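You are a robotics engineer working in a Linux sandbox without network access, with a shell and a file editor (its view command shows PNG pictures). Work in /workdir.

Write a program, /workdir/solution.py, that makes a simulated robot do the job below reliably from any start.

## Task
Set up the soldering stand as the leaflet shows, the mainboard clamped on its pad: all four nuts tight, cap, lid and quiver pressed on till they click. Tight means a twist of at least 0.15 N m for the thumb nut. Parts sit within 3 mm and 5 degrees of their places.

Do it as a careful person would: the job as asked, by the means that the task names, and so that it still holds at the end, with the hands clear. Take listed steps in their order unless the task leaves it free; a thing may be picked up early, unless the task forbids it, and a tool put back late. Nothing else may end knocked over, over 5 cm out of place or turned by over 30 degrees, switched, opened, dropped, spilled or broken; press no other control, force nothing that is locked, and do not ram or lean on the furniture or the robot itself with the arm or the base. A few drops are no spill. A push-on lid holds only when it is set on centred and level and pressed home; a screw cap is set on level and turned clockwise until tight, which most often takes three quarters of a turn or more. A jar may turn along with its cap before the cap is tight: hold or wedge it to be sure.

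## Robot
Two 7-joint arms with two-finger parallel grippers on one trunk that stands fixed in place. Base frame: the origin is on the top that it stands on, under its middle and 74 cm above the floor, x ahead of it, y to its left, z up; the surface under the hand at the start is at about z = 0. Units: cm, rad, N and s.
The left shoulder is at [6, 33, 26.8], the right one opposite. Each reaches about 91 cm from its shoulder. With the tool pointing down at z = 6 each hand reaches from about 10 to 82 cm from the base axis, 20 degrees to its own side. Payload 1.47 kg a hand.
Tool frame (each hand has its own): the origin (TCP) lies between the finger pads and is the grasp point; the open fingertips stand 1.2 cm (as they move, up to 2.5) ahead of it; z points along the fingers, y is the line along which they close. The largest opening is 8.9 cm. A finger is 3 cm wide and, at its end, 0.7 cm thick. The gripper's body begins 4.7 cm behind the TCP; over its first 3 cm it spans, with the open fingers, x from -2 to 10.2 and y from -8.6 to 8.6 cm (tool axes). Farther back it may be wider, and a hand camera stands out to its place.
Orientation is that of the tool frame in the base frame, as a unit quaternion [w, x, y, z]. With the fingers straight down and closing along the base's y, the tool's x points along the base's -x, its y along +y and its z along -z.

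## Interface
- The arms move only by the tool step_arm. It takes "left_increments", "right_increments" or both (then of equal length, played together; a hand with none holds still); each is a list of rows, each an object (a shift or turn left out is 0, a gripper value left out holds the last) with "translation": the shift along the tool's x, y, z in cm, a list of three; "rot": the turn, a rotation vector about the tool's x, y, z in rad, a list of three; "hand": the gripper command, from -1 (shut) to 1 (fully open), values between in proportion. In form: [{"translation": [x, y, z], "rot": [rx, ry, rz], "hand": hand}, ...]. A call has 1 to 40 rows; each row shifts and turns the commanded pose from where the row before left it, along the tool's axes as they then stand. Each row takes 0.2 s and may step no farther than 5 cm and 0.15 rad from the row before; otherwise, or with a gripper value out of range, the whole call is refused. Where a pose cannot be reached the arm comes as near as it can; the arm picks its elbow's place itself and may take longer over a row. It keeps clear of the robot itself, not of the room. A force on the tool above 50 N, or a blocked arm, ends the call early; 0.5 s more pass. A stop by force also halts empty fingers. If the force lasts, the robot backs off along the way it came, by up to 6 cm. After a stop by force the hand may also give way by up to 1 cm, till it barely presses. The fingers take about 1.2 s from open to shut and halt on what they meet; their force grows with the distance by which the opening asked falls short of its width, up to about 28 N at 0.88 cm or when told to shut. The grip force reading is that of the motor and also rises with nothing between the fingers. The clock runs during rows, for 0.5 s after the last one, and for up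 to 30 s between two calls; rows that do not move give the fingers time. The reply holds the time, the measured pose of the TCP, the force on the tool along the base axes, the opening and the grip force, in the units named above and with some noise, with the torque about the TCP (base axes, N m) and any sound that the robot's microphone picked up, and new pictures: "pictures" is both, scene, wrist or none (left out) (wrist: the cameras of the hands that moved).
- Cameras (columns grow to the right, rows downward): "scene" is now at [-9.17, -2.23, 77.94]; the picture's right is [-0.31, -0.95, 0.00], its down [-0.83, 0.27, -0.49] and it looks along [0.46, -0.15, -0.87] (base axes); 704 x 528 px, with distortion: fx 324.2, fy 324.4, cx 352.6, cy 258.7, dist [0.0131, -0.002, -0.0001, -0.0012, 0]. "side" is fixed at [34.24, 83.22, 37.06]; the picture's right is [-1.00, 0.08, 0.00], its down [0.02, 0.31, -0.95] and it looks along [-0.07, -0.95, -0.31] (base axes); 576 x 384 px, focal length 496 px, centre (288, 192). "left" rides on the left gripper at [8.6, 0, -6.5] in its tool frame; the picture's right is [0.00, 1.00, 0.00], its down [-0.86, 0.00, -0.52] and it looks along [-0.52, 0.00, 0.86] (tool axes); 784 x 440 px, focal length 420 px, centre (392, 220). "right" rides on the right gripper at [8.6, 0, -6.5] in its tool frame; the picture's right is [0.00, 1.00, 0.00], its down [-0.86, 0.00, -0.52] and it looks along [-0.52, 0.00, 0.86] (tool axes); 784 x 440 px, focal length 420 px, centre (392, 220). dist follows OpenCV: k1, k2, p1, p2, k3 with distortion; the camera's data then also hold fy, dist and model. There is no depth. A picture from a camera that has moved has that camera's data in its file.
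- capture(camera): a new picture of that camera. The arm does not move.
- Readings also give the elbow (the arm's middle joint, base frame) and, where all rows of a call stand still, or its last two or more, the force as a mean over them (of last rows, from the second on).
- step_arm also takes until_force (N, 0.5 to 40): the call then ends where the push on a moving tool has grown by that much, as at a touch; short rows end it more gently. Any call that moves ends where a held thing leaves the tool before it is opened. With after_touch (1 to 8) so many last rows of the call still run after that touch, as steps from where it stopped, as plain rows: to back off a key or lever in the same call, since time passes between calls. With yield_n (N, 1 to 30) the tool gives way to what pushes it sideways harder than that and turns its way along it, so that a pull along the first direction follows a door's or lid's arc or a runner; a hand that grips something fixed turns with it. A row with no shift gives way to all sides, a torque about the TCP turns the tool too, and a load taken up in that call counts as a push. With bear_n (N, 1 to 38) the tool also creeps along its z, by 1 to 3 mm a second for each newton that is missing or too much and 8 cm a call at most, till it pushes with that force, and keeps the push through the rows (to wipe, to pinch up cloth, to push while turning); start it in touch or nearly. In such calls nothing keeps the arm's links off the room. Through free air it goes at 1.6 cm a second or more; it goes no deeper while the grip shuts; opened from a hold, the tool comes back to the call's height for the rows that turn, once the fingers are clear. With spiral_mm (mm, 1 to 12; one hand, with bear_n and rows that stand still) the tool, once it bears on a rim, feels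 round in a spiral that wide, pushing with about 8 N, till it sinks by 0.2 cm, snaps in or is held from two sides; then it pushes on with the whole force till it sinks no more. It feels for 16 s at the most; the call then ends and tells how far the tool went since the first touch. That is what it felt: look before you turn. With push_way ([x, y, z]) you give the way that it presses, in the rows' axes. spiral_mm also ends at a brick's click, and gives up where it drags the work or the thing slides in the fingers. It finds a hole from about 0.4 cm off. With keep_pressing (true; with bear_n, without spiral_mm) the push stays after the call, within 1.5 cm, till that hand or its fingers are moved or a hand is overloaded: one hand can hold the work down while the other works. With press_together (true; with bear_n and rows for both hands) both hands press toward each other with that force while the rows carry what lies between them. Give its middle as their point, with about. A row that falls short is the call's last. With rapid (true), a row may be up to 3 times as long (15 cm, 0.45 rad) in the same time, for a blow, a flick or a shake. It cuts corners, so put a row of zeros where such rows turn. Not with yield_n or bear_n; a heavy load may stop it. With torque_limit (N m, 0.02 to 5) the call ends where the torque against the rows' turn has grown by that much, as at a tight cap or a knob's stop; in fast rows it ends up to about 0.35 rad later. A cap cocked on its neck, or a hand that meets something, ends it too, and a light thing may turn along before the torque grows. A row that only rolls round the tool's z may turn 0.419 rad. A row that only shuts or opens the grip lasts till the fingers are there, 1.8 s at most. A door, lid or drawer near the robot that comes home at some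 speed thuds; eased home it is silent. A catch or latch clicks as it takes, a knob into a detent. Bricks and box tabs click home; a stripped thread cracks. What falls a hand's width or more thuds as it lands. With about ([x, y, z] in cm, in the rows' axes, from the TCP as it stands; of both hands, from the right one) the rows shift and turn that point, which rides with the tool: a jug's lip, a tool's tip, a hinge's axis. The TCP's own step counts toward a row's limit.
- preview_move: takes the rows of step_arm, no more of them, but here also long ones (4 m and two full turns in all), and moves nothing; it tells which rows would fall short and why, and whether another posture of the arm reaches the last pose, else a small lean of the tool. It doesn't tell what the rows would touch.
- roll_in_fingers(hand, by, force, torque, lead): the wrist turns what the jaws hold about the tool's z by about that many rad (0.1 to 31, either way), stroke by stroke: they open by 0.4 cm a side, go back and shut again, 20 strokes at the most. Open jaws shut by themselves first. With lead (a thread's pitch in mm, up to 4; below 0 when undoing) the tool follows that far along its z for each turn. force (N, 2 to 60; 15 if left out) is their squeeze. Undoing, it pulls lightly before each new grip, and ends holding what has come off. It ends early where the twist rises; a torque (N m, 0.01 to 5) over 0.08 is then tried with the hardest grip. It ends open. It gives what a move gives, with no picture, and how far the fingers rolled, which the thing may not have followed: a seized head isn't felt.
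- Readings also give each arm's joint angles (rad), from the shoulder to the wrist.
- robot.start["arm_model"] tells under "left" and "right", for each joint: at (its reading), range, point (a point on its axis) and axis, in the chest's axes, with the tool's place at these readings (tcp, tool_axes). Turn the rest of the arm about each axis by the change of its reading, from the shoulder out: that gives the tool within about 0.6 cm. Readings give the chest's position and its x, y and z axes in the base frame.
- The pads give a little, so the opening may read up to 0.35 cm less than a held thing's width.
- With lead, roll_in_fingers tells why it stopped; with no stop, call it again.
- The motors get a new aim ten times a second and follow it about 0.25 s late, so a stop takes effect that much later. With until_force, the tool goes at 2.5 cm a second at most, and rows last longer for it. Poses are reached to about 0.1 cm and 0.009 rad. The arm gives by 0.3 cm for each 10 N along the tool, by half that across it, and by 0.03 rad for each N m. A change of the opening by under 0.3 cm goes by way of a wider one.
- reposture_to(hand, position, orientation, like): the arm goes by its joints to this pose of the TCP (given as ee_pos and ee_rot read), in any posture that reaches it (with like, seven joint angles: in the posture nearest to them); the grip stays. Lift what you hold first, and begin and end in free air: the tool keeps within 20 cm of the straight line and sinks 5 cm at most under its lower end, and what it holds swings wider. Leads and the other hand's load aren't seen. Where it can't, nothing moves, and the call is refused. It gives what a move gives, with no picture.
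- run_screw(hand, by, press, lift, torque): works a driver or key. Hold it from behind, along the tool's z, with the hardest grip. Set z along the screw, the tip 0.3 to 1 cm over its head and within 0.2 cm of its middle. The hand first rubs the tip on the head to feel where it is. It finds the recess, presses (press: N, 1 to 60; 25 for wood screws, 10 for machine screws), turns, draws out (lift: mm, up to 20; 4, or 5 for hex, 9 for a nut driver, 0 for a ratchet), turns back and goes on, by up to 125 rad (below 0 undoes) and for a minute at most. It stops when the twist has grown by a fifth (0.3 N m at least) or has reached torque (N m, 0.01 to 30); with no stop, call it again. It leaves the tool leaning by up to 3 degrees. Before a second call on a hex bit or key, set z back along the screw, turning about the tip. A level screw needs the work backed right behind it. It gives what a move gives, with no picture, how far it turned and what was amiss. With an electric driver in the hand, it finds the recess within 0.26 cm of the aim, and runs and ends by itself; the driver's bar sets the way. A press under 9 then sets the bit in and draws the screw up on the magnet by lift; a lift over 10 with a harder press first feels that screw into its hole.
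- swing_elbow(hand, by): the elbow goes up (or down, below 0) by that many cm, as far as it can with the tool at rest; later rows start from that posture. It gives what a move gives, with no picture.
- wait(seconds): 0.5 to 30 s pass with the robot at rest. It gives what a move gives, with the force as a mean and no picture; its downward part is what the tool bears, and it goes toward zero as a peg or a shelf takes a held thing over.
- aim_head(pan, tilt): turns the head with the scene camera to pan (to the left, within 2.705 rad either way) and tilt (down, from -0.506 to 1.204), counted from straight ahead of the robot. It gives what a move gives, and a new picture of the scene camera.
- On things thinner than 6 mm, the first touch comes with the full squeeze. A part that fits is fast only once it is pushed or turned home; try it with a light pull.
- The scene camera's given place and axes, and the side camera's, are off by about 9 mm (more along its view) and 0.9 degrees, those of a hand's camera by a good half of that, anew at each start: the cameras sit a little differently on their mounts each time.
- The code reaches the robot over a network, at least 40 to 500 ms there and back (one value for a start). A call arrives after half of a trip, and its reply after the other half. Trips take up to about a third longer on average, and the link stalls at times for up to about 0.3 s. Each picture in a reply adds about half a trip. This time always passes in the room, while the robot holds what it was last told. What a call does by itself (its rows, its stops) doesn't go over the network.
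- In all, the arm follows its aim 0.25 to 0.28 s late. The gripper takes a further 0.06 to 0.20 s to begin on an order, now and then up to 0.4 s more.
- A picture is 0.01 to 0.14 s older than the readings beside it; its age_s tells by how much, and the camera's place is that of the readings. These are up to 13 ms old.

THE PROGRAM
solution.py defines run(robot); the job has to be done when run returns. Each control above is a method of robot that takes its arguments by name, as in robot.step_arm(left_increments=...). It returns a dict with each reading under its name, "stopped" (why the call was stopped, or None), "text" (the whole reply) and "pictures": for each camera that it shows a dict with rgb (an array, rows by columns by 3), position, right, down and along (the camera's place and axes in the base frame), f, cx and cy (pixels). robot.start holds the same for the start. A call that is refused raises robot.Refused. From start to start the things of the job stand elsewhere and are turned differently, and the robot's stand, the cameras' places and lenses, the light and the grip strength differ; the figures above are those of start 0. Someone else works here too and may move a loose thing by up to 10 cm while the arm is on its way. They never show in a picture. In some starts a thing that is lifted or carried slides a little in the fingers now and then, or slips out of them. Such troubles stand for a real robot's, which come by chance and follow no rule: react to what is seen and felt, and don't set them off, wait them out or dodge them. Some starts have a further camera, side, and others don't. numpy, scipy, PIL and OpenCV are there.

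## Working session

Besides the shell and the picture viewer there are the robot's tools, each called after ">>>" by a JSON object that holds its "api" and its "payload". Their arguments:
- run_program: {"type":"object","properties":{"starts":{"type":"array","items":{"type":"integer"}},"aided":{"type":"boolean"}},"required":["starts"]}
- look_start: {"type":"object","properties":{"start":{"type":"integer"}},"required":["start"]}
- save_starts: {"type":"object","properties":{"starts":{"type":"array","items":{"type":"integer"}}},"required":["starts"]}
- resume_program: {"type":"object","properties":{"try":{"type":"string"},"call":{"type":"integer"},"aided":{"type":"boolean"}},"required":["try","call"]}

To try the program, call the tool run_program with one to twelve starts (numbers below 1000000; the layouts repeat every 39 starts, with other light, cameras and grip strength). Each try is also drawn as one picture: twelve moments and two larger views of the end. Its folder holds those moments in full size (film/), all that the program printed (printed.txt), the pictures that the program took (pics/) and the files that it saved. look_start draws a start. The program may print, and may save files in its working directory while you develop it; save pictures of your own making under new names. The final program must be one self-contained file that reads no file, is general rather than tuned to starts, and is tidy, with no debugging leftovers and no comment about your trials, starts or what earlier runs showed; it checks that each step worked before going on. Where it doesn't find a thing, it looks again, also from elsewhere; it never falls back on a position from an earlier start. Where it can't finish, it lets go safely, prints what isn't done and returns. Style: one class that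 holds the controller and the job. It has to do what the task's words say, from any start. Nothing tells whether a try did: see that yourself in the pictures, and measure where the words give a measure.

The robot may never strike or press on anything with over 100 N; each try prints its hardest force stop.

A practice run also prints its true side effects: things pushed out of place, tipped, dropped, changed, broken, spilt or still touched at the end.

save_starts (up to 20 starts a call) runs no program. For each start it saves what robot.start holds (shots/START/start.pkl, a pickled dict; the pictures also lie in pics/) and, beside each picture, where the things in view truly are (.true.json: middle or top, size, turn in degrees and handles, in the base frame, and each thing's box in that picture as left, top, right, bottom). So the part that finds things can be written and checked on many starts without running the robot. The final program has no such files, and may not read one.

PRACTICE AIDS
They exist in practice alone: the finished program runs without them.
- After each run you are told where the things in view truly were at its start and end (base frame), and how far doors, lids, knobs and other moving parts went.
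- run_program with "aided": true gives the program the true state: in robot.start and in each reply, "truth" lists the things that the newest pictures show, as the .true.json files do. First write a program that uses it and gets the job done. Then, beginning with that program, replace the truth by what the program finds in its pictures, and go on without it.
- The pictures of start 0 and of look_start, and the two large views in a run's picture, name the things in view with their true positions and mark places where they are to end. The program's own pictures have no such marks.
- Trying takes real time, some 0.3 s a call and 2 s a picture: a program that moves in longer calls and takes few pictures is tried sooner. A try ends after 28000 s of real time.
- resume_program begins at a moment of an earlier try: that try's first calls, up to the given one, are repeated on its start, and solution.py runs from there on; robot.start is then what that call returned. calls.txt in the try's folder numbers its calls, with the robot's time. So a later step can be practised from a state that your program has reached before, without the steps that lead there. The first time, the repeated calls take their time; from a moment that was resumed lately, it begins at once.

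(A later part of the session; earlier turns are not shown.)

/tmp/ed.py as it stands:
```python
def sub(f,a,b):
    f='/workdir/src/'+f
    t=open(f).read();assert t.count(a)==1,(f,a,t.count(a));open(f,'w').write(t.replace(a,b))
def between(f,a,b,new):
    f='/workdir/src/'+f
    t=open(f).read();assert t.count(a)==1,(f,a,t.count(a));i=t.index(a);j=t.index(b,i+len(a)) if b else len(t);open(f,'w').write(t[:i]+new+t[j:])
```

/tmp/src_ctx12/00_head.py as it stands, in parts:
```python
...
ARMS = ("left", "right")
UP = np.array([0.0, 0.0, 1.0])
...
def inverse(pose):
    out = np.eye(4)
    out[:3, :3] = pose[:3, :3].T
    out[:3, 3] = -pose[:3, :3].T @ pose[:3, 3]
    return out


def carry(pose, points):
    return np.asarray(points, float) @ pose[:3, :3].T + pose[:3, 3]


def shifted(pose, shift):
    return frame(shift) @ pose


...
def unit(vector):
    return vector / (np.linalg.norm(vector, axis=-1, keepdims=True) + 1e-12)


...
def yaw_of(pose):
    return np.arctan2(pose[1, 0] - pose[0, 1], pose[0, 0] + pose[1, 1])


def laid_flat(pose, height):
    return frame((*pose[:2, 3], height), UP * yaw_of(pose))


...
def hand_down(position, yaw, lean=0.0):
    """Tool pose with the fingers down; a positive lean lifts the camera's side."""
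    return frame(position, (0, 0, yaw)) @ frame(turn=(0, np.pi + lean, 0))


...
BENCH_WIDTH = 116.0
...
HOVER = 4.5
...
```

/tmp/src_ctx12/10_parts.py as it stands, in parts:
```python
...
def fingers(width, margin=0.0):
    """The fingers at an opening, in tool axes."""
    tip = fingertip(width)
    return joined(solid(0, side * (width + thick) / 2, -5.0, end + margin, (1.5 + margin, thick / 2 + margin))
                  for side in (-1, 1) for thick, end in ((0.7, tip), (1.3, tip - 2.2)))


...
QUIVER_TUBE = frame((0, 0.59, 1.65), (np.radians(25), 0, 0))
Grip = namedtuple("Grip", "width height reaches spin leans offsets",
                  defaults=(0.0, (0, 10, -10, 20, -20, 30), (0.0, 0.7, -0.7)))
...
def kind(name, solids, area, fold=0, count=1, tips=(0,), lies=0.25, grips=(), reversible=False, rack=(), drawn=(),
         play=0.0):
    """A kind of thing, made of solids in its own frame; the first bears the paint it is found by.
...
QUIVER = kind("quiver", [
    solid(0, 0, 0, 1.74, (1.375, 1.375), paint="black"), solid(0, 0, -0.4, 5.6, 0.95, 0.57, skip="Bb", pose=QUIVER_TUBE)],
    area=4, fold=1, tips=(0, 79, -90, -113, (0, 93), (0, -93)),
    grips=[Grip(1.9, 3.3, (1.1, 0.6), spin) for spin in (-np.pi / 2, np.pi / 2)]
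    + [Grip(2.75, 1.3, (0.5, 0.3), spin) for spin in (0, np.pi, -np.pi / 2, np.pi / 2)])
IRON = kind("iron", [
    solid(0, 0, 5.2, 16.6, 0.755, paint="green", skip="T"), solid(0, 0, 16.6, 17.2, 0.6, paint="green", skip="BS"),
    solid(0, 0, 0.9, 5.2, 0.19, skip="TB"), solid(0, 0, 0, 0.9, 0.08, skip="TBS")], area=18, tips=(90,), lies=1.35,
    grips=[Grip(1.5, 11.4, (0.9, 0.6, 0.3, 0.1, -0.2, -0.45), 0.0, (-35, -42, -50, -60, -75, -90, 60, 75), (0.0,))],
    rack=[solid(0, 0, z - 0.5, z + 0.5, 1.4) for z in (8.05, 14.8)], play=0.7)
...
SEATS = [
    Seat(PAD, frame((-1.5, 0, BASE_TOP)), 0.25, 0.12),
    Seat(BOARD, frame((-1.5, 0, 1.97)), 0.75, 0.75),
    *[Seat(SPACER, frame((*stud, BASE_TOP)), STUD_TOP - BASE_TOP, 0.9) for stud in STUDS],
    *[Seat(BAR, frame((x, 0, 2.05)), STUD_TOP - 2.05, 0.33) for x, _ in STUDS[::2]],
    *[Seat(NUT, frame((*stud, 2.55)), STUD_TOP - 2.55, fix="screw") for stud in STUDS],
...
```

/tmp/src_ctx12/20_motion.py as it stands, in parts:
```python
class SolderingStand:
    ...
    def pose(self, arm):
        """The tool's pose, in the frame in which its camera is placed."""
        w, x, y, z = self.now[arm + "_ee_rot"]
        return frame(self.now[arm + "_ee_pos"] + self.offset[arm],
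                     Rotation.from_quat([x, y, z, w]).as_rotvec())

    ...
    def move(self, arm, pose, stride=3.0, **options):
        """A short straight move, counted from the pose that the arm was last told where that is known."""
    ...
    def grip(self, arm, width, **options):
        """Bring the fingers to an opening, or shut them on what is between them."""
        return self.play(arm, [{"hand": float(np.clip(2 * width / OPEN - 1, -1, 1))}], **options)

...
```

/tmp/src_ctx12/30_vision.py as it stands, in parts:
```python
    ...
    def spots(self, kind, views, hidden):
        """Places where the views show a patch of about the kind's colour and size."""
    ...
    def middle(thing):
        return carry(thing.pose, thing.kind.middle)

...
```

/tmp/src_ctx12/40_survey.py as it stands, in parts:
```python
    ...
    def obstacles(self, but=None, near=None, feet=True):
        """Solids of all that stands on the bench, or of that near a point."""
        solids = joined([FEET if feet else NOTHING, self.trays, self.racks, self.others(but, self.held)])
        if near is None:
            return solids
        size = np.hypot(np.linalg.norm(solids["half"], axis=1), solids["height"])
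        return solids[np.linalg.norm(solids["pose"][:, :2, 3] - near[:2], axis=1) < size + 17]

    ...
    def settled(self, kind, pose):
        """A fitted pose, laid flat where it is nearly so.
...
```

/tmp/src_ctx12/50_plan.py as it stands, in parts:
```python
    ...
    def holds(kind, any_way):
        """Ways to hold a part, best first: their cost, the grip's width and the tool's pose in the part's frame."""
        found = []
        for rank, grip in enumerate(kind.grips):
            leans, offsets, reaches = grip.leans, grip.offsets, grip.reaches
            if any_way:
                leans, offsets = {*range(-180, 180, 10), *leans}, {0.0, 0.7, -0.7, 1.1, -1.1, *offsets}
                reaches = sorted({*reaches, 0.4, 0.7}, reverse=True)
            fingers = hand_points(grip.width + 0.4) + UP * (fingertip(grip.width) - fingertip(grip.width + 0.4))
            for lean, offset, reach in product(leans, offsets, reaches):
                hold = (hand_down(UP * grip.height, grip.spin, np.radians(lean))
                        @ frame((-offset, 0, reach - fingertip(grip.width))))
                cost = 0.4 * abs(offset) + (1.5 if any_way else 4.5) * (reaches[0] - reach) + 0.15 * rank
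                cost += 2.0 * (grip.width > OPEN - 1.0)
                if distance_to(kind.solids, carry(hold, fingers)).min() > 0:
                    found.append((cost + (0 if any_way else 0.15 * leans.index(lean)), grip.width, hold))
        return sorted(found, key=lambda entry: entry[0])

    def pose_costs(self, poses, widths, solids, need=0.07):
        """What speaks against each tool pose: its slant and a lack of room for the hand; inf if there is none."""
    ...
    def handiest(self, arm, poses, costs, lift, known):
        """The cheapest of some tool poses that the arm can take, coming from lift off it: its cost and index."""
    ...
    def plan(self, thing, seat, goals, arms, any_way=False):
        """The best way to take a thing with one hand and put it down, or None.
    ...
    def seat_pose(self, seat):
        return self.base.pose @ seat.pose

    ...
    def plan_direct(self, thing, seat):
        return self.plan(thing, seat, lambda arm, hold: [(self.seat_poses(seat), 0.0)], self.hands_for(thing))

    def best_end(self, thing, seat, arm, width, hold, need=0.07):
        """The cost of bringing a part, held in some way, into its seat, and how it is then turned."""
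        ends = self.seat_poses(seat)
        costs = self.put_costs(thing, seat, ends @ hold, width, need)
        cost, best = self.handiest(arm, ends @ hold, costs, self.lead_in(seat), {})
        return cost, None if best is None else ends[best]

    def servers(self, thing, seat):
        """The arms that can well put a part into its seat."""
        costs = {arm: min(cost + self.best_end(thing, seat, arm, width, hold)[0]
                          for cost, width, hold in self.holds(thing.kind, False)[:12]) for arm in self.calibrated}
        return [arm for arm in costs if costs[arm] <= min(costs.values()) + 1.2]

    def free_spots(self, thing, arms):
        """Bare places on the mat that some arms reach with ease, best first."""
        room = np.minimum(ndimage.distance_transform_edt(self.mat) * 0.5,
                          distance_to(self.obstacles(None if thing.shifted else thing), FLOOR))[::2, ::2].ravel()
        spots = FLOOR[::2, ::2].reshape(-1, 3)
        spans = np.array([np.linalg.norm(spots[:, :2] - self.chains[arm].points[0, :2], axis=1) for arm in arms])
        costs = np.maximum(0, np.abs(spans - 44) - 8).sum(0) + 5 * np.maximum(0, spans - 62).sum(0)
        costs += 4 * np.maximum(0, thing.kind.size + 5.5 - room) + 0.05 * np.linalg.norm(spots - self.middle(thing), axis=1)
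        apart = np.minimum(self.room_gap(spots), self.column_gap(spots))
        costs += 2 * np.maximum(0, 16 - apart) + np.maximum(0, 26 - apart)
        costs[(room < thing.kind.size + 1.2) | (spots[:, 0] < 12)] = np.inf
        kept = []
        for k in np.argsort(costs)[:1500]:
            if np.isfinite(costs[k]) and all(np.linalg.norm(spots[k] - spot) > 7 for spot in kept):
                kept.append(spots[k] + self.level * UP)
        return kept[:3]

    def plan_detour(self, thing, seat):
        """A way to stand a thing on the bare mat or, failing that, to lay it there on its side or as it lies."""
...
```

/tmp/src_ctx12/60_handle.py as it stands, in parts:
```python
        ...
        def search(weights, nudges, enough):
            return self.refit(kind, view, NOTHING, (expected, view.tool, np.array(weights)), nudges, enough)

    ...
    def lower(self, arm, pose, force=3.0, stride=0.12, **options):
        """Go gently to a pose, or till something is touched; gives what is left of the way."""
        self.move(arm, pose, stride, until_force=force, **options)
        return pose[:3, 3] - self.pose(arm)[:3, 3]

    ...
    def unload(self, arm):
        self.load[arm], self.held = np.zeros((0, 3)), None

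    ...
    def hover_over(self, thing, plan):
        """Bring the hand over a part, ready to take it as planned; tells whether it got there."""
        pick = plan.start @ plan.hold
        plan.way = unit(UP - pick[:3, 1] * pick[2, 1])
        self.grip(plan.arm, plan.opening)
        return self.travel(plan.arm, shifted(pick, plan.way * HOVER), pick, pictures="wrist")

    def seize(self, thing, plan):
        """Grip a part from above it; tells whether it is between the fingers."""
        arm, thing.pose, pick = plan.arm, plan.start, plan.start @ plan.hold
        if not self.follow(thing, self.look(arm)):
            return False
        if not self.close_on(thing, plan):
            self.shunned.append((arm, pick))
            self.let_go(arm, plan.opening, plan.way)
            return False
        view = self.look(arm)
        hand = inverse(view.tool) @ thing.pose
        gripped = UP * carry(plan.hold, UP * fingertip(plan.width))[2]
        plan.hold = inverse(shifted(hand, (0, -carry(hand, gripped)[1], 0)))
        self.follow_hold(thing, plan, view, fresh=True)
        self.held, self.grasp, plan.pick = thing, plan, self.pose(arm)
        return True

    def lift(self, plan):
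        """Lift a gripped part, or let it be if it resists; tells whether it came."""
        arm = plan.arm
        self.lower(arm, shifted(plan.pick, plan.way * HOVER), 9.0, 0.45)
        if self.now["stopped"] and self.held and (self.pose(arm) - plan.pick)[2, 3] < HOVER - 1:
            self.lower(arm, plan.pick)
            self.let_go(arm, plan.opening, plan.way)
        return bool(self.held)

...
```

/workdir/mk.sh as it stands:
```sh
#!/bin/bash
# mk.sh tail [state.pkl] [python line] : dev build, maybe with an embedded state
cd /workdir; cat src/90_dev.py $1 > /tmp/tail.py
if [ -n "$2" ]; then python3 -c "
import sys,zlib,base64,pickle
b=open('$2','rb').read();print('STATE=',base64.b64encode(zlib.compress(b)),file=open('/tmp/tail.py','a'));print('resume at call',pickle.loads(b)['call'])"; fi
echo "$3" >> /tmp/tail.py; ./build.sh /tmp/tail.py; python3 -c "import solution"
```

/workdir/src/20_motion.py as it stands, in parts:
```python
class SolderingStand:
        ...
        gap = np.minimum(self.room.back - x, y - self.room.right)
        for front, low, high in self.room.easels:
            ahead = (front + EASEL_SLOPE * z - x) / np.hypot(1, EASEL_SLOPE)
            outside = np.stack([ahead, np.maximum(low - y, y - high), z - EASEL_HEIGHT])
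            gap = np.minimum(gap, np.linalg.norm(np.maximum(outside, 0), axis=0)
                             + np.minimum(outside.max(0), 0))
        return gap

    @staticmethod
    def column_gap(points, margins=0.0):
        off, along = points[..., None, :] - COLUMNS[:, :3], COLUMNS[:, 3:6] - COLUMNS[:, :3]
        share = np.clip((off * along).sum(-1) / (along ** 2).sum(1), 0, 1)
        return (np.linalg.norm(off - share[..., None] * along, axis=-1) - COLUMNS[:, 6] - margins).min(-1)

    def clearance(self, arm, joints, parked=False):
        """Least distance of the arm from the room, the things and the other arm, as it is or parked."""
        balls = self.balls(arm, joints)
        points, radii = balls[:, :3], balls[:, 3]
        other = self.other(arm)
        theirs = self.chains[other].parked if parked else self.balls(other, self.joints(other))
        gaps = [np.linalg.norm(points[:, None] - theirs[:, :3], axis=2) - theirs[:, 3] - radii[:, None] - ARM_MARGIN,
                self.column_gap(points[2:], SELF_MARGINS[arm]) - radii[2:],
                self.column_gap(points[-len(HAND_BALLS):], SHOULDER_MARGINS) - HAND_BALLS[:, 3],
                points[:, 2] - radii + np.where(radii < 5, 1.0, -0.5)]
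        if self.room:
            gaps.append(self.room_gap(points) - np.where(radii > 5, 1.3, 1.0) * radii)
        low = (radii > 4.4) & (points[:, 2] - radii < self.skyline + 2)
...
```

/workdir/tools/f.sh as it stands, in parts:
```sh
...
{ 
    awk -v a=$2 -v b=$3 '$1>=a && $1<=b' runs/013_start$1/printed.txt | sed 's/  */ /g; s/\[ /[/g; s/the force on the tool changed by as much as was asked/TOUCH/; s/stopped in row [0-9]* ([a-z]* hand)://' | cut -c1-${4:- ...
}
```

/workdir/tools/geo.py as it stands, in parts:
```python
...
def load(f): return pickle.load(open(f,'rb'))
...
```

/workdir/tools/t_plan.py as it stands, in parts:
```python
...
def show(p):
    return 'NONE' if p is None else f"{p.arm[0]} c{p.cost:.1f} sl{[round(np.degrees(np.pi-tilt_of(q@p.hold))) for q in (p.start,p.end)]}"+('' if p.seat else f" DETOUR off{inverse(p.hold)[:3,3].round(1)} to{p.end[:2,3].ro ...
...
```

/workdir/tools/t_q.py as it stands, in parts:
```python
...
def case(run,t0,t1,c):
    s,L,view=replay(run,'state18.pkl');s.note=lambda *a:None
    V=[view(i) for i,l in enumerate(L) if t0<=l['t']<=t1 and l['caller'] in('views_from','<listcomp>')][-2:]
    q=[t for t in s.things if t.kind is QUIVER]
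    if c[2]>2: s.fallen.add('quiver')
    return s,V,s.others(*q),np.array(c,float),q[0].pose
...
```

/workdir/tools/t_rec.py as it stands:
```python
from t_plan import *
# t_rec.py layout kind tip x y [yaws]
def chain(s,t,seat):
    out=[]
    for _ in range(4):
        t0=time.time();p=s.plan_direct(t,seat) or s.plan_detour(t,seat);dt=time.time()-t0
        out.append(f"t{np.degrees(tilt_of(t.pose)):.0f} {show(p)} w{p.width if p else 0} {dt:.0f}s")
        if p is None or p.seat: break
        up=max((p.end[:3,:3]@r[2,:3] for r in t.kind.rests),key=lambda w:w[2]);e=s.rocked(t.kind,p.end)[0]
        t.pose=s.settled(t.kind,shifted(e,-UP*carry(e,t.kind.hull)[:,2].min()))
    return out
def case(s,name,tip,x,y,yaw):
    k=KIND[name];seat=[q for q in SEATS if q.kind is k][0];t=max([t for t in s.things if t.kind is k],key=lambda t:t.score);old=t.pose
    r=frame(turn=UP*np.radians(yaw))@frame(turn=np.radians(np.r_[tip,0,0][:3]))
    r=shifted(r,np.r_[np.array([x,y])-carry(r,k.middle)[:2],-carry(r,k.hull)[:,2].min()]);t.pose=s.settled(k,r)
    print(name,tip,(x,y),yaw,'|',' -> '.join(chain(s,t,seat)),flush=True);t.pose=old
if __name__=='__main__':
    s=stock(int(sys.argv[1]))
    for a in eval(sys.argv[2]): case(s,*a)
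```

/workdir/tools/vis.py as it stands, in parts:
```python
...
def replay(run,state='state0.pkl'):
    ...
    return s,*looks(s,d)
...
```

```bash
cd /workdir; grep -n "^Grip = " -B3 -A3 src/10_parts.py; grep -n "let_go(" src/*.py | cut -c1-150; cat > /tmp/e1.py <<'EOF'
from ed import *
sub('50_plan.py',"costs[(room < thing.kind.size + 1.2) | (spots[:, 0] < 12)] = np.inf",
 "costs[(room < thing.kind.size + 1.2) | (spots[:, 0] < 12) | (spots[:, 1] > self.room.right + BENCH_WIDTH - 10)] = np.inf")
sub('50_plan.py','''        costs = {arm: min(cost + self.best_end(thing, seat, arm, width, hold)[0]
                          for cost, width, hold in self.holds(thing.kind, False)[:12]) for arm in self.calibrated}
''','''        costs = dict.fromkeys(self.calibrated, np.inf)
        for (cost, width, hold), arm in product(self.holds(thing.kind, False), self.calibrated):
            if cost < min(costs[arm] - 0.3, min(costs.values()) + 1.2):
                costs[arm] = min(costs[arm], cost + self.best_end(thing, seat, arm, width, hold)[0])
''')
sub('50_plan.py',"hold = (hand_down(UP * grip.height","hold = (grip.axis @ hand_down(UP * grip.height")
sub('10_parts.py','''    + [Grip(2.75, 1.3, (0.5, 0.3), spin) for spin in (0, np.pi, -np.pi / 2, np.pi / 2)])''',
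'''    + [Grip(2.75, 1.3, (0.5, 0.3), spin) for spin in (0, np.pi, -np.pi / 2, np.pi / 2)]
    + [Grip(1.9, 2.8, (1.1,), spin, offsets=(0.0,), axis=QUIVER_TUBE) for spin in (0, np.pi)])''')
sub('60_handle.py',"plan.hold = inverse(shifted(hand, (0, -carry(hand, gripped)[1], 0)))","plan.hold = inverse(shifted(hand, (0, carry(inverse(plan.hold) - hand, gripped)[1], 0)))")
EOF
cd tools; python3 /tmp/e1.py; cd ..; sed -n '/===== 11 /,$p' runs/024_start193/printed.txt | grep -v POSTURE | cut -c1-150 | sed -n 1,26p
```

```text
173-QUIVER_TUBE = frame((0, 0.59, 1.65), (np.radians(25), 0, 0))
174-
175-
176:Grip = namedtuple("Grip", "width height reaches spin leans offsets",
177-                  defaults=(0.0, (0, 10, -10, 20, -20, 30), (0.0, 0.7, -0.7)))
178-Grip.__doc__ = """How a part is held: across a width, at a height on its axis, the fingertips reaching so far
179-past that point; the fingers' turn about the axis, leans (degrees) and sideways offsets to choose from."""
src/60_handle.py:56:    def let_go(self, arm, width, way=UP):
src/60_handle.py:75:            self.let_go(arm, plan.opening, plan.way)
src/60_handle.py:91:            self.let_go(arm, plan.opening, plan.way)
src/60_handle.py:120:        self.let_go(plan.arm, plan.width + 0.8)
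src/60_handle.py:318:        self.let_go(arm, plan.width + 0.8, -self.pose(arm)[:3, 2] if thing.kind is IRON else UP)
1308.9 #357 ===== 11 nut
1338.9 #375     nut [27.4 27.1  0.4] 46 0.36
1338.9 #375     nut [50.1 34.7  0.6] 31 0.34
1338.9 #375     nut [27.6 27.   0.2] 43 0.3
1338.9 #375     nut [44.5 35.5  0.6] 42 0.29
1338.9 #375     nut [ 38.4 -17.4   0.1] 10 0.27
1338.9 #375     nut [ 19.9 -23.6   0.1] 28 0.25
1338.9 #375     nut [ 22.  -13.6  -0.1] 28 0.24
1338.9 #375     nut [ 47.2 -21.    0.5] 26 0.22
1338.9 #375     nut [ 21.5 -16.3   0. ] 27 0.18
1375.4 #394     nut [24.5 27.4  1.3] 90 0.4
1375.4 #394     nut [44.  35.6  0.8] 38 0.37
1375.4 #394     nut [22.8 31.6  1.4] 90 0.35
1375.4 #394     nut [ 18.5 -30.5   0.6] 37 0.34
1375.4 #394     nut [ 38.4 -16.6   0.7] 37 0.34
1375.4 #394     nut [25.5 27.4  1. ] 68 0.34
1375.4 #394     nut [50.3 26.8  0.1] 33 0.31
1375.4 #394     nut [ 22.  -14.5   0.3] 41 0.3
1375.4 #394     nut [ 46.1 -23.3   0.6] 59 0.27
1375.4 #394     nut [ 47.2 -20.7   0.1] 32 0.26
1375.4 #394     nut [ 19.2 -23.    1.2] 77 0.23
1391.8 #398 locate nut [24.19 27.5   0.67] 59 0.47
1416.3 #414     nut [51.4 36.9  1.2] 97 0.53
1416.3 #414     nut [ 34.2 -35.8   1.1] 97 0.52
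1416.3 #414     nut [ 30.9 -33.6   1.4] 89 0.51
1416.3 #414     nut [ 20.4 -30.5   0.2] 13 0.4
```

```bash
cd /workdir; sed -n '/===== 11 /,$p' runs/024_start193/printed.txt | grep "locate\|plan\|follow\|hold\|ODD" | cut -c1-150 | sed -n 1,16p; grep -n "seize<\|close_on" runs/024_start193/log.txt | tail -4 | cut -c1-150; cat tools/t_v.py
```

```text
1391.8 #398 locate nut [24.19 27.5   0.67] 59 0.47
1432.0 #418 locate nut [49.83 36.34  0.65] 78 0.46
1447.6 #423 locate nut [ 34.95 -34.26   0.9 ] 63 0.46
1462.1 #427 locate nut [ 34.24 -16.28   1.  ] 92 0.21
1475.4 #431 locate nut [ 29.84 -34.9    0.61] 66 0.47
1488.7 #435 locate nut [ 24.28 -36.11   1.71] 2 0.61
1488.7 #435 plan nut right detour 0.75 [0.15 0.   2.8 ] lean 10 slants [8, 10] to [ 53.  -34.    0.1] 0 
1499.1 #438 follow nut [ 0.3  -0.08 -0.  ] -0.0 0.3
1511.9 #444 locate nut [ 24.22 -36.11   2.28] 60 0.67
1511.9 #444 plan nut right detour 2.21 [-1.25  0.    2.61] lean 40 slants [20, 40] to [ 53.  -34.    0.1] 0 
1523.8 #447 follow nut [ 0.01  0.16 -0.  ] -0.056 0.32
1537.7 #453 locate nut [ 24.25 -36.21   2.17] 61 0.65
1537.7 #453 plan nut right detour 2.69 [-1.25  0.    2.61] lean 40 slants [21, 40] to [ 53.  -34.    0.1] 0 
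1548.8 #456 follow nut [ 0.02  0.29 -0.  ] -0.041 0.31
1562.7 #462 locate nut [ 24.27 -36.34   1.93] 61 0.65
1562.7 #462 plan nut right detour 3.35 [-1.35  0.    2.81] lean 50 slants [17, 50] to [ 53.  -34.    0.1] 0 
317:#317 t852.0 step_arm l n1 grip<close_on<seize<attempt< {} -> [26.06, 52.24, 2.84] F[0.3, 0.6, -0.3] w2.15 g27.9 q[-0.74, -0.16, -0.03, 2.92, -0.01
343:#343 t1102.4 step_arm r n7 lower<close_on<seize<attempt {'until_force': 4.0} -> [16.27, 11.25, 4.39] F[-0.4, -0.8, 0.0] w3.57 g0.1 q[1.27, 0.27, 0
344:#344 t1105.5 step_arm r n12 lower<close_on<seize<attempt {'until_force': 3.0} -> [16.27, 11.17, 2.93] F[-0.1, -0.7, 0.0] w3.57 g0.0 q[1.27, 0.3, 0
345:#345 t1107.7 step_arm r n1 grip<close_on<seize<attempt< {} -> [16.3, 11.28, 2.9] F[-1.2, -0.6, 2.5] w2.21 g27.6 q[1.27, 0.31, 0.07, 2.3, -0.04, 0.
from vis import *
# t_v.py run state t0 t1 [caller] : montage of the looks in a time span
run,st,t0,t1=sys.argv[1],sys.argv[2],float(sys.argv[3]),float(sys.argv[4])
s,L,view=replay(run,f'state{st}.pkl')
idx=[i for i,l in enumerate(L) if t0<=l['t']<=t1 and (len(sys.argv)<6 or l['caller'] in sys.argv[5])][:6]
ims=[]
for i in idx:
    im=cv2.convertScaleAbs(view(i).image[...,::-1],alpha=1.4);cv2.putText(im,f"{i} {L[i]['t']:.0f} {L[i]['caller']}",(5,20),0,.6,(0,255,255),2);ims.append(im)
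if len(ims)%2: ims.append(ims[0]*0)
cv2.imwrite('../view/a.png',np.vstack([np.hstack(ims[k:k+2]) for k in range(0,len(ims),2)]))
```

```bash
cd /workdir; cat > /tmp/e1.py <<'EOF'
from ed import *
between('10_parts.py','Grip = namedtuple("Grip"','\n\n','''Grip = namedtuple("Grip", "width height reaches spin leans offsets axis",
                  defaults=(0.0, (0, 10, -10, 20, -20, 30), (0.0, 0.7, -0.7), np.eye(4)))
Grip.__doc__ = """How a part is held: across a width, at a height on an axis, the fingertips reaching so far
past that point; the fingers' turn about the axis, leans (degrees) and sideways offsets to choose from."""''')
F='60_handle.py'
sub(F,'''    def let_go(self, arm, width, way=UP):
        self.grip(arm, width)
        self.unload(arm)
        self.move(arm, shifted(self.pose(arm), way * HOVER), 1.0, pictures="wrist")
''','''    @staticmethod
    def way_off(pose):
        """The steepest way up along the faces of the fingers."""
        return unit(UP - pose[:3, 1] * pose[2, 1])

    def let_go(self, arm, width, way=None):
        self.grip(arm, width)
        self.unload(arm)
        way = self.way_off(self.pose(arm)) if way is None else way
        self.move(arm, shifted(self.pose(arm), way * HOVER), 1.0, pictures="wrist")
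''')
sub(F,"plan.way = unit(UP - pick[:3, 1] * pick[2, 1])","plan.way = self.way_off(pick)")
sub(F,"            self.shunned.append((arm, pick))\n            self.let_go(arm, plan.opening, plan.way)","            self.shunned.append((arm, pick))\n            self.let_go(arm, plan.opening)")
sub(F,"            self.lower(arm, plan.pick)\n            self.let_go(arm, plan.opening, plan.way)","            self.lower(arm, plan.pick)\n            self.let_go(arm, plan.opening)")
sub(F,"if thing.kind is IRON else UP)","if thing.kind is IRON else None)")
EOF
cd tools; python3 /tmp/e1.py; cd ..; sed -n 176,184p src/10_parts.py; ./mk.sh ex8.py "" "TCAP=2700"; cd tools; cat > t_tmp.py <<'EOF'
from t_rec import *
s,L,view=replay('024_start179','state18.pkl');s.note=lambda *a:None;seat=SEATS[18];s.shunned=[]
t=[t for t in s.things if t.kind is seat.kind][0];t.pose=s.settled(t.kind,t.pose)
t0=time.time();print(s.servers(t,seat),time.time()-t0)
p=s.plan_direct(t,seat);print(show(p),p and (p.end@p.hold).round(2),time.time()-t0)
t.pose,t.seat=s.seat_pose(seat),seat
t=[t for t in s.things if t.kind is IRON][0];t.pose=s.settled(t.kind,t.pose);seat=SEATS[19]
p=s.plan_direct(t,seat);print(show(p),p and (p.end@p.hold).round(2),time.time()-t0)
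if p is None: print(s.servers(t,seat),show(s.plan_detour(t,seat)),time.time()-t0)
EOF
python3 t_tmp.py 2>&1 | sed 's/np.float64//g' | cut -c1-220; python3 - <<'EOF'
import json,glob,numpy as np
for n in range(39):
    for f in sorted(glob.glob(f'/workdir/shots/{n}/pics/*.true.json')):
        t=json.load(open(f));t=t if isinstance(t,list) else t.get('things',t)
        b=[x for x in t if 'stand base' in str(x)]
        if b:
            b=b[0];print(n,[np.round(v[:2]).astype(int).tolist() for k,v in b.items() if 'middle' in k][0],round([v for k,v in b.items() if 'turn' in k][0]),end=' | ');break
EOF
```

```text
Grip = namedtuple("Grip", "width height reaches spin leans offsets axis",
                  defaults=(0.0, (0, 10, -10, 20, -20, 30), (0.0, 0.7, -0.7), np.eye(4)))
Grip.__doc__ = """How a part is held: across a width, at a height on an axis, the fingertips reaching so far
past that point; the fingers' turn about the axis, leans (degrees) and sideways offsets to choose from."""


def kind(name, solids, area, fold=0, count=1, tips=(0,), lies=0.25, grips=(), reversible=False, rack=(), drawn=(),
         play=0.0):
    """A kind of thing, made of solids in its own frame; the first bears the paint it is found by.
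['left', 'right'] 0.6576776504516602
NONE None 2.293304920196533
r c3.3 sl[15, 51] [[-0.04  0.97 -0.22 13.5 ]
 [ 0.64  0.19  0.75 -0.95]
 [ 0.77 -0.11 -0.63 14.31]
 [ 0.    0.    0.    1.  ]] 2.614206075668335Traceback (most recent call last):
  File "<stdin>", line 7, in <module>
IndexError: list index out of range
```

```bash
cd /workdir/tools; cat > t_tmp.py <<'EOF'
from t_rec import *
s,L,view=replay('024_start179','state18.pkl');s.note=lambda *a:None;seat=SEATS[18];s.shunned=[]
t=[t for t in s.things if t.kind is seat.kind][0];t.pose=s.settled(t.kind,t.pose);print(t.pose[:3,3],np.degrees(yaw_of(t.pose)))
here=s.obstacles(t,s.middle(t))
for c,w,h in s.holds(QUIVER,False):
  if abs(h[2,1])>.3:
    picks=(t.pose@h)[None];pc=s.pose_costs(picks,(w,w+.7),here)
    print(round(c,2),h[:3,3].round(1),(s.seat_pose(seat)@h)[:3,2].round(1),pc.round(1),[(round(s.best_end(t,seat,arm,w,h)[0],1),round(s.handiest(arm,picks,pc,UP*HOVER,{})[0],1)) for arm in ARMS])
p=s.plan_detour(t,seat);print(show(p))
t.pose=laid_flat(p.end,0);print(show(s.plan_direct(t,seat)))
EOF
python3 t_tmp.py 2>&1 | sed 's/np.float64//g' | cut -c1-220; python3 - <<'EOF'
import json,glob,numpy as np
for n in range(39):
    for f in sorted(glob.glob(f'/workdir/shots/{n}/pics/*.true.json')):
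        t=json.load(open(f));t=t if isinstance(t,list) else t.get('things',t)
        b=[x for x in t if 'stand base' in str(x)]
        if b:
            b=b[0]
            if n==0: print(list(b))
            v=[v for v in b.values() if isinstance(v,list)][0];print(n,np.round(v[:2]).astype(int).tolist(),[round(v) for v in b.values() if isinstance(v,(int,float))],end=' | ');break
EOF
```

```text
[ 32.35 -32.62   0.58] -80.49760334171718
0.9 [-0.  -1.2  5.5] [-0.  -0.4 -0.9] [1.5] [((1.6), inf), ((1.6), inf)]
1.05 [ 0.2 -1.2  5.5] [ 0.2 -0.4 -0.9] [1.5] [(inf, inf), ((2.7), inf)]
1.05 [ 0.  -1.2  5.5] [-0.  -0.4 -0.9] [1.5] [(inf, inf), (inf, inf)]
1.2 [-0.2 -1.2  5.5] [-0.2 -0.4 -0.9] [1.5] [((1.7), inf), ((1.7), inf)]
1.2 [-0.2 -1.2  5.5] [-0.2 -0.4 -0.9] [1.5] [(inf, inf), (inf, inf)]
1.35 [ 0.5 -1.2  5.4] [ 0.3 -0.4 -0.9] [1.7] [(inf, inf), (inf, (2.3))]
1.35 [ 0.2 -1.2  5.5] [ 0.2 -0.4 -0.9] [1.5] [(inf, inf), (inf, inf)]
1.5 [-0.5 -1.2  5.4] [-0.4 -0.4 -0.9] [1.7] [((1.8), inf), ((1.8), inf)]
1.5 [-0.5 -1.2  5.4] [-0.4 -0.4 -0.9] [1.7] [(inf, inf), ((2.7), inf)]
1.65 [ 0.7 -1.1  5.3] [ 0.5 -0.4 -0.8] [1.8] [(inf, inf), (inf, (2.1))]
1.65 [ 0.5 -1.2  5.4] [ 0.3 -0.4 -0.9] [1.7] [(inf, inf), (inf, (2.2))]
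1.8 [-0.7 -1.1  5.3] [-0.5 -0.3 -0.8] [1.8] [(inf, (3.9)), ((2.0), inf)]
r c0.2 sl[0, 0] DETOUR off[ 0.  -0.   4.7] to[ 60. -48.] tilt0
r c4.3 sl[25, 25]
['name', 'centre', 'size', 'yaw', 'tilt', 'foot_top_z', 'box']
0 [33, -17] [-90, 0] | 1 [33, -2] [-90, 0] | 2 [28, -17] [-90, 0] | 3 [33, -2] [-90, 0] | 4 [30, -27] [-95, 0] | 5 [32, -2] [-88, 0] | 6 [33, -22] [-90, 0] | 7 [30, -22] [0, 0] | 8 [36, -26] [-86, 0] | 9 [28, -7] [-90, 0] | 10 [33, 8] [-90, 0] | 11 [32, 8] [-89, 0] | 12 [34, -28] [-90, 0] | 13 [33, -2] [-90, 0] | 14 [33, -2] [-90, 0] | 15 [32, 9] [-88, 0] | 16 [36, -2] [-92, 0] | 17 [33, -2] [-90, 0] | 18 [22, -16] [-88, 0] | 19 [32, -12] [-85, 0] | 20 [28, -37] [-90, 0] | 21 [32, 8] [91, 0] | 22 [33, 8] [-90, 0] | 23 [25, -2] [178, 0] | 24 [24, 0] [1, 0] | 25 [29, -6] [10, 0] | 26 [33, -12] [-90, 0] | 27 [34, 8] [-90, 0] | 28 [23, -22] [-90, 0] | 29 [28, 6] [-89, 0] | 30 [28, -7] [-90, 0] | 31 [33, 8] [-90, 0] | 32 [33, -32] [-90, 0] | 33 [33, -11] [-89, 0] | 34 [33, -3] [-91, 0] | 35 [33, -12] [-90, 0] | 36 [33, 8] [-90, 0] | 37 [34, 8] [-89, 0] | 38 [33, -17] [-90, 0] | 
```

```bash
cd /workdir; for n in 179 180 182 185 186 187 189 190 191 192 193 194; do python3 - $n <<'EOF'
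import sys,re
n=sys.argv[1];T=open(f'/workdir/runs/024_start{n}/printed.txt').read().split('\n')
out=[];cur=None
for l in T:
    m=re.search(r'===== (\w+)',l)
    if m: cur=[m.group(1),0,0,[]];out.append(cur);continue
    if cur is None: continue
    if ' plan ' in l: cur[1 if 'direct' in l else 2]+=1
    if 'rolled' in l: cur[3].append(l.split('rolled ')[1].split()[0][:4]+('T' if 'twist' in l else ''))
    if 'pressed' in l: cur[3].append(l.split()[-1][:4])
    if 'pulled' in l: cur[3].append('pull')
    if 'FELL' in l: cur[3].append('FELL')
    if ' examine' in l and cur[0]=='inspect':
        v=[float(x) for x in re.findall(r'-?\d+\.\d*',l.split('examine')[1])]
        if max(map(abs,v[:3]))>.17 or v[3]>3 or v[4]<.5: cur[3].append(l.split('examine ')[1].replace('  ',' '))
print(n,' '.join(f"{c[0]}:{'d'*c[1]}{'D'*c[2]}{'('+','.join(c[3][-7:] if c[0]=='inspect' else c[3][-4:])+')' if c[3] else ''}" for c in out if c[1]!=1 or c[2] or (c[3] and c[3]!=['snap'])))
EOF
done; grep -h ODD runs/024_*/printed.txt | sed 's/^[0-9.]* #[0-9]* ODD //;s/row [0-9]*//;s/[0-9.]\+ N/N/' | cut -c1-130 | sort | uniq -c | sort -rn | head -12
```

```text
179 7:dd(FELL) 8:d(18.1,19.3,0.38T,0.03T) 9:d(18.5,19.3,0.03T,0.01T) 10:ddD(17.2,15.7,4.78T,2.33T) 11:d(18.5,15.7,3.91T,3.35T) 18:DDDDDDDD(FELL,FELL)
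180 3:dd 8:d(18.3,16.4,3.21T,0.01T) 9:d(18.6,15.5,3.87T,0.03T) 10:dD(18.5,19.5,0.03T,0.01T) 11:dD(18.3,15.7,3.87T,0.01T) inspect:(iron [ 0.06 -0.37 -0.09] 0.6 0.62)
182 2:dd 8:d(18.3,15.7,4.10T,0.33T) 9:d(19.1,15.7,3.19T,0.01T) 10:d(19.1,15.7,3.01T,0.01T) 11:d(18.8,18.8,0.01T,0.03T) 15:dD inspect:(bar [ 0.18 -0.1 -0.01] 0.3 0.82,pot [-0.1 -0.02 -0.08] 0.0 0.46,iron [-0.39 0.05 -0.22] 0.4 0.73)
185 8:d(19.3,15.7,2.58T,0.01T) 9:d(18.3,10.7,5.76T,0.03T) 10:ddD(18.3,15.7,3.87T,0.0T) 11:d(18.6,15.7,4.11T,0.24T) 15:dD inspect:
186 8:d(18.5,15.7,3.91T,0.01T) 9:d(19.0,15.7,2.58T,0.01T) 10:dD(18.6,18.7T,0.03T) 11:d(18.3,18.8,0.36T,0.01T) 14:dD 17:d(None,snap) inspect:
187 3:dd 8:d(18.5,15.7,5.23T,3.05T) 9:d(18.5,15.7,3.87T,0.03T) 10:d(18.5,15.5,3.87T,0.01T) 11:d(18.3,15.8,3.87T,0.19T) inspect:(iron [-0.13 -0.13 0.26] 1.5 0.69)
189 3:dd 8:d(19.1,15.7,3.19T,0.01T) 9:dD(19.0,15.7,3.84T,0.03T) 10:d(18.6,16.2,3.19T,0.01T) 11:
190 2:dD 5:ddddddDD
191 3:dd 8:dD(15.7,5.72,0.36T,0.50T) 9:d(19.1,15.7,2.56T,0.01T) 10:d(19.1,15.7,3.01T,0.01T) 11:
192 8:d(18.5,15.5,3.85T,0.01T) 9:dD(18.3,15.7,4.01T,0.01T) 10:dD(19.0,15.7,3.19T,0.01T) 11:d(18.3,15.7,3.21T,0.01T) inspect:
193 4:dd 8:dD(18.5,18.6,1.1T,0.01T) 9:d(18.5,15.7,3.84T,3.85T) 10:d(19.1,15.7,3.19T,0.01T) 11:DDDDDDDD
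194 8:d(19.1,15.7,2.56T,0.01T) 9:d(19.0,15.7,3.01T,0.01T) 10:d(19.0,15.7,2.54T,2.21T) 11:d(18.5,15.7,3.84T,0.01T) 14:dD(snap) inspect:(bar [ 0.2 -0.01 -0.01] 0.9 0.83)
      1 step_arm lower<lift<attempt<fill<_fil stopped in  (left hand): the held thing left the tool; the commanded pose is now the measure
      1 step_arm approach<travel<set_down<att stopped in  (right hand): the held thing left the tool; the commanded pose is now the measur
      1 step_arm approach<travel<line_up<brin stopped in  (left hand): the held thing left the tool; the commanded pose is now the measure
```

```bash
cd /workdir; grep roll_in runs/024_start187/log.txt | sed -n 3,4p | sed 's/ q\[[^]]*\]//' | cut -c1-520; grep roll_in runs/024_start187/log.txt | sed -n 8p | sed 's/ q\[[^]]*\]//' | cut -c1-520;  grep roll_in runs/024_start179/log.txt | tail -2 | sed 's/ q\[[^]]*\]//' | cut -c1-520; ls runs/024_start187
```

```text
#290 t811.6 roll_in_fingers l n0 roll<screw_down<finish<attem {'by': 31.0, 'lead': 1.0, 'force': 15.0, 'torque': 0.22} -> [29.31, 12.43, 5.05] F[0.1, 0.1, -0.8] w3.06 g0.1 | the twist at the wrist rose to the torque asked for | fingers rolled: 5.236 / strokes: 5 / stopped: the twist at the wrist rose to the torque asked for
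#291 t846.5 roll_in_fingers l n0 roll<screw_down<finish<attem {'by': 31.0, 'lead': 1.0, 'force': 15.0, 'torque': 0.22} -> [29.36, 12.38, 5.08] F[-0.2, 0.1, 1.2] w3.31 g0.0 | the twist at the wrist rose to the torque asked for | fingers rolled: 3.054 / strokes: 5 / stopped: the twist at the wrist rose to the torque asked for
#315 t1061.0 roll_in_fingers l n0 roll<screw_down<finish<attem {'by': 31.0, 'lead': 1.0, 'force': 15.0, 'torque': 0.22} -> [37.33, 12.4, 5.31] F[0.2, 0.2, -0.1] w3.15 g0.1 | the twist at the wrist rose to the torque asked for | fingers rolled: 0.035 / strokes: 2 / stopped: the twist at the wrist rose to the torque asked for
#386 t1518.1 roll_in_fingers r n0 roll<screw_down<finish<attem {'by': 31.0, 'lead': 1.0, 'force': 15.0, 'torque': 0.22} -> [23.79, -5.45, 5.04] F[-0.6, 0.3, 0.1] w3.34 g0.1 | the twist at the wrist rose to the torque asked for | fingers rolled: 3.91 / strokes: 4 / stopped: the twist at the wrist rose to the torque asked for
#387 t1543.9 roll_in_fingers r n0 roll<screw_down<finish<attem {'by': 31.0, 'lead': 1.0, 'force': 15.0, 'torque': 0.22} -> [23.75, -5.49, 5.04] F[-0.1, -0.1, 0.5] w3.17 g0.0 | the twist at the wrist rose to the torque asked for | fingers rolled: 3.351 / strokes: 4 / stopped: the twist at the wrist rose to the torque asked for
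calls.txt
film
film.png
log.txt
looks.json
pics
printed.txt
solution.py
state0.pkl
state1.pkl
state10.pkl
state11.pkl
state12.pkl
state13.pkl
state14.pkl
state15.pkl
state16.pkl
state17.pkl
state18.pkl
state19.pkl
state2.pkl
state20.pkl
state3.pkl
state4.pkl
state5.pkl
state6.pkl
state7.pkl
state8.pkl
state9.pkl
```

```bash
cd /workdir; rm -rf /tmp/src_ctx12; cp -r src /tmp/src_ctx12; ./mk.sh ex8.py "" "TCAP=2900;SCAP=600"
```

```text
(no output)
```

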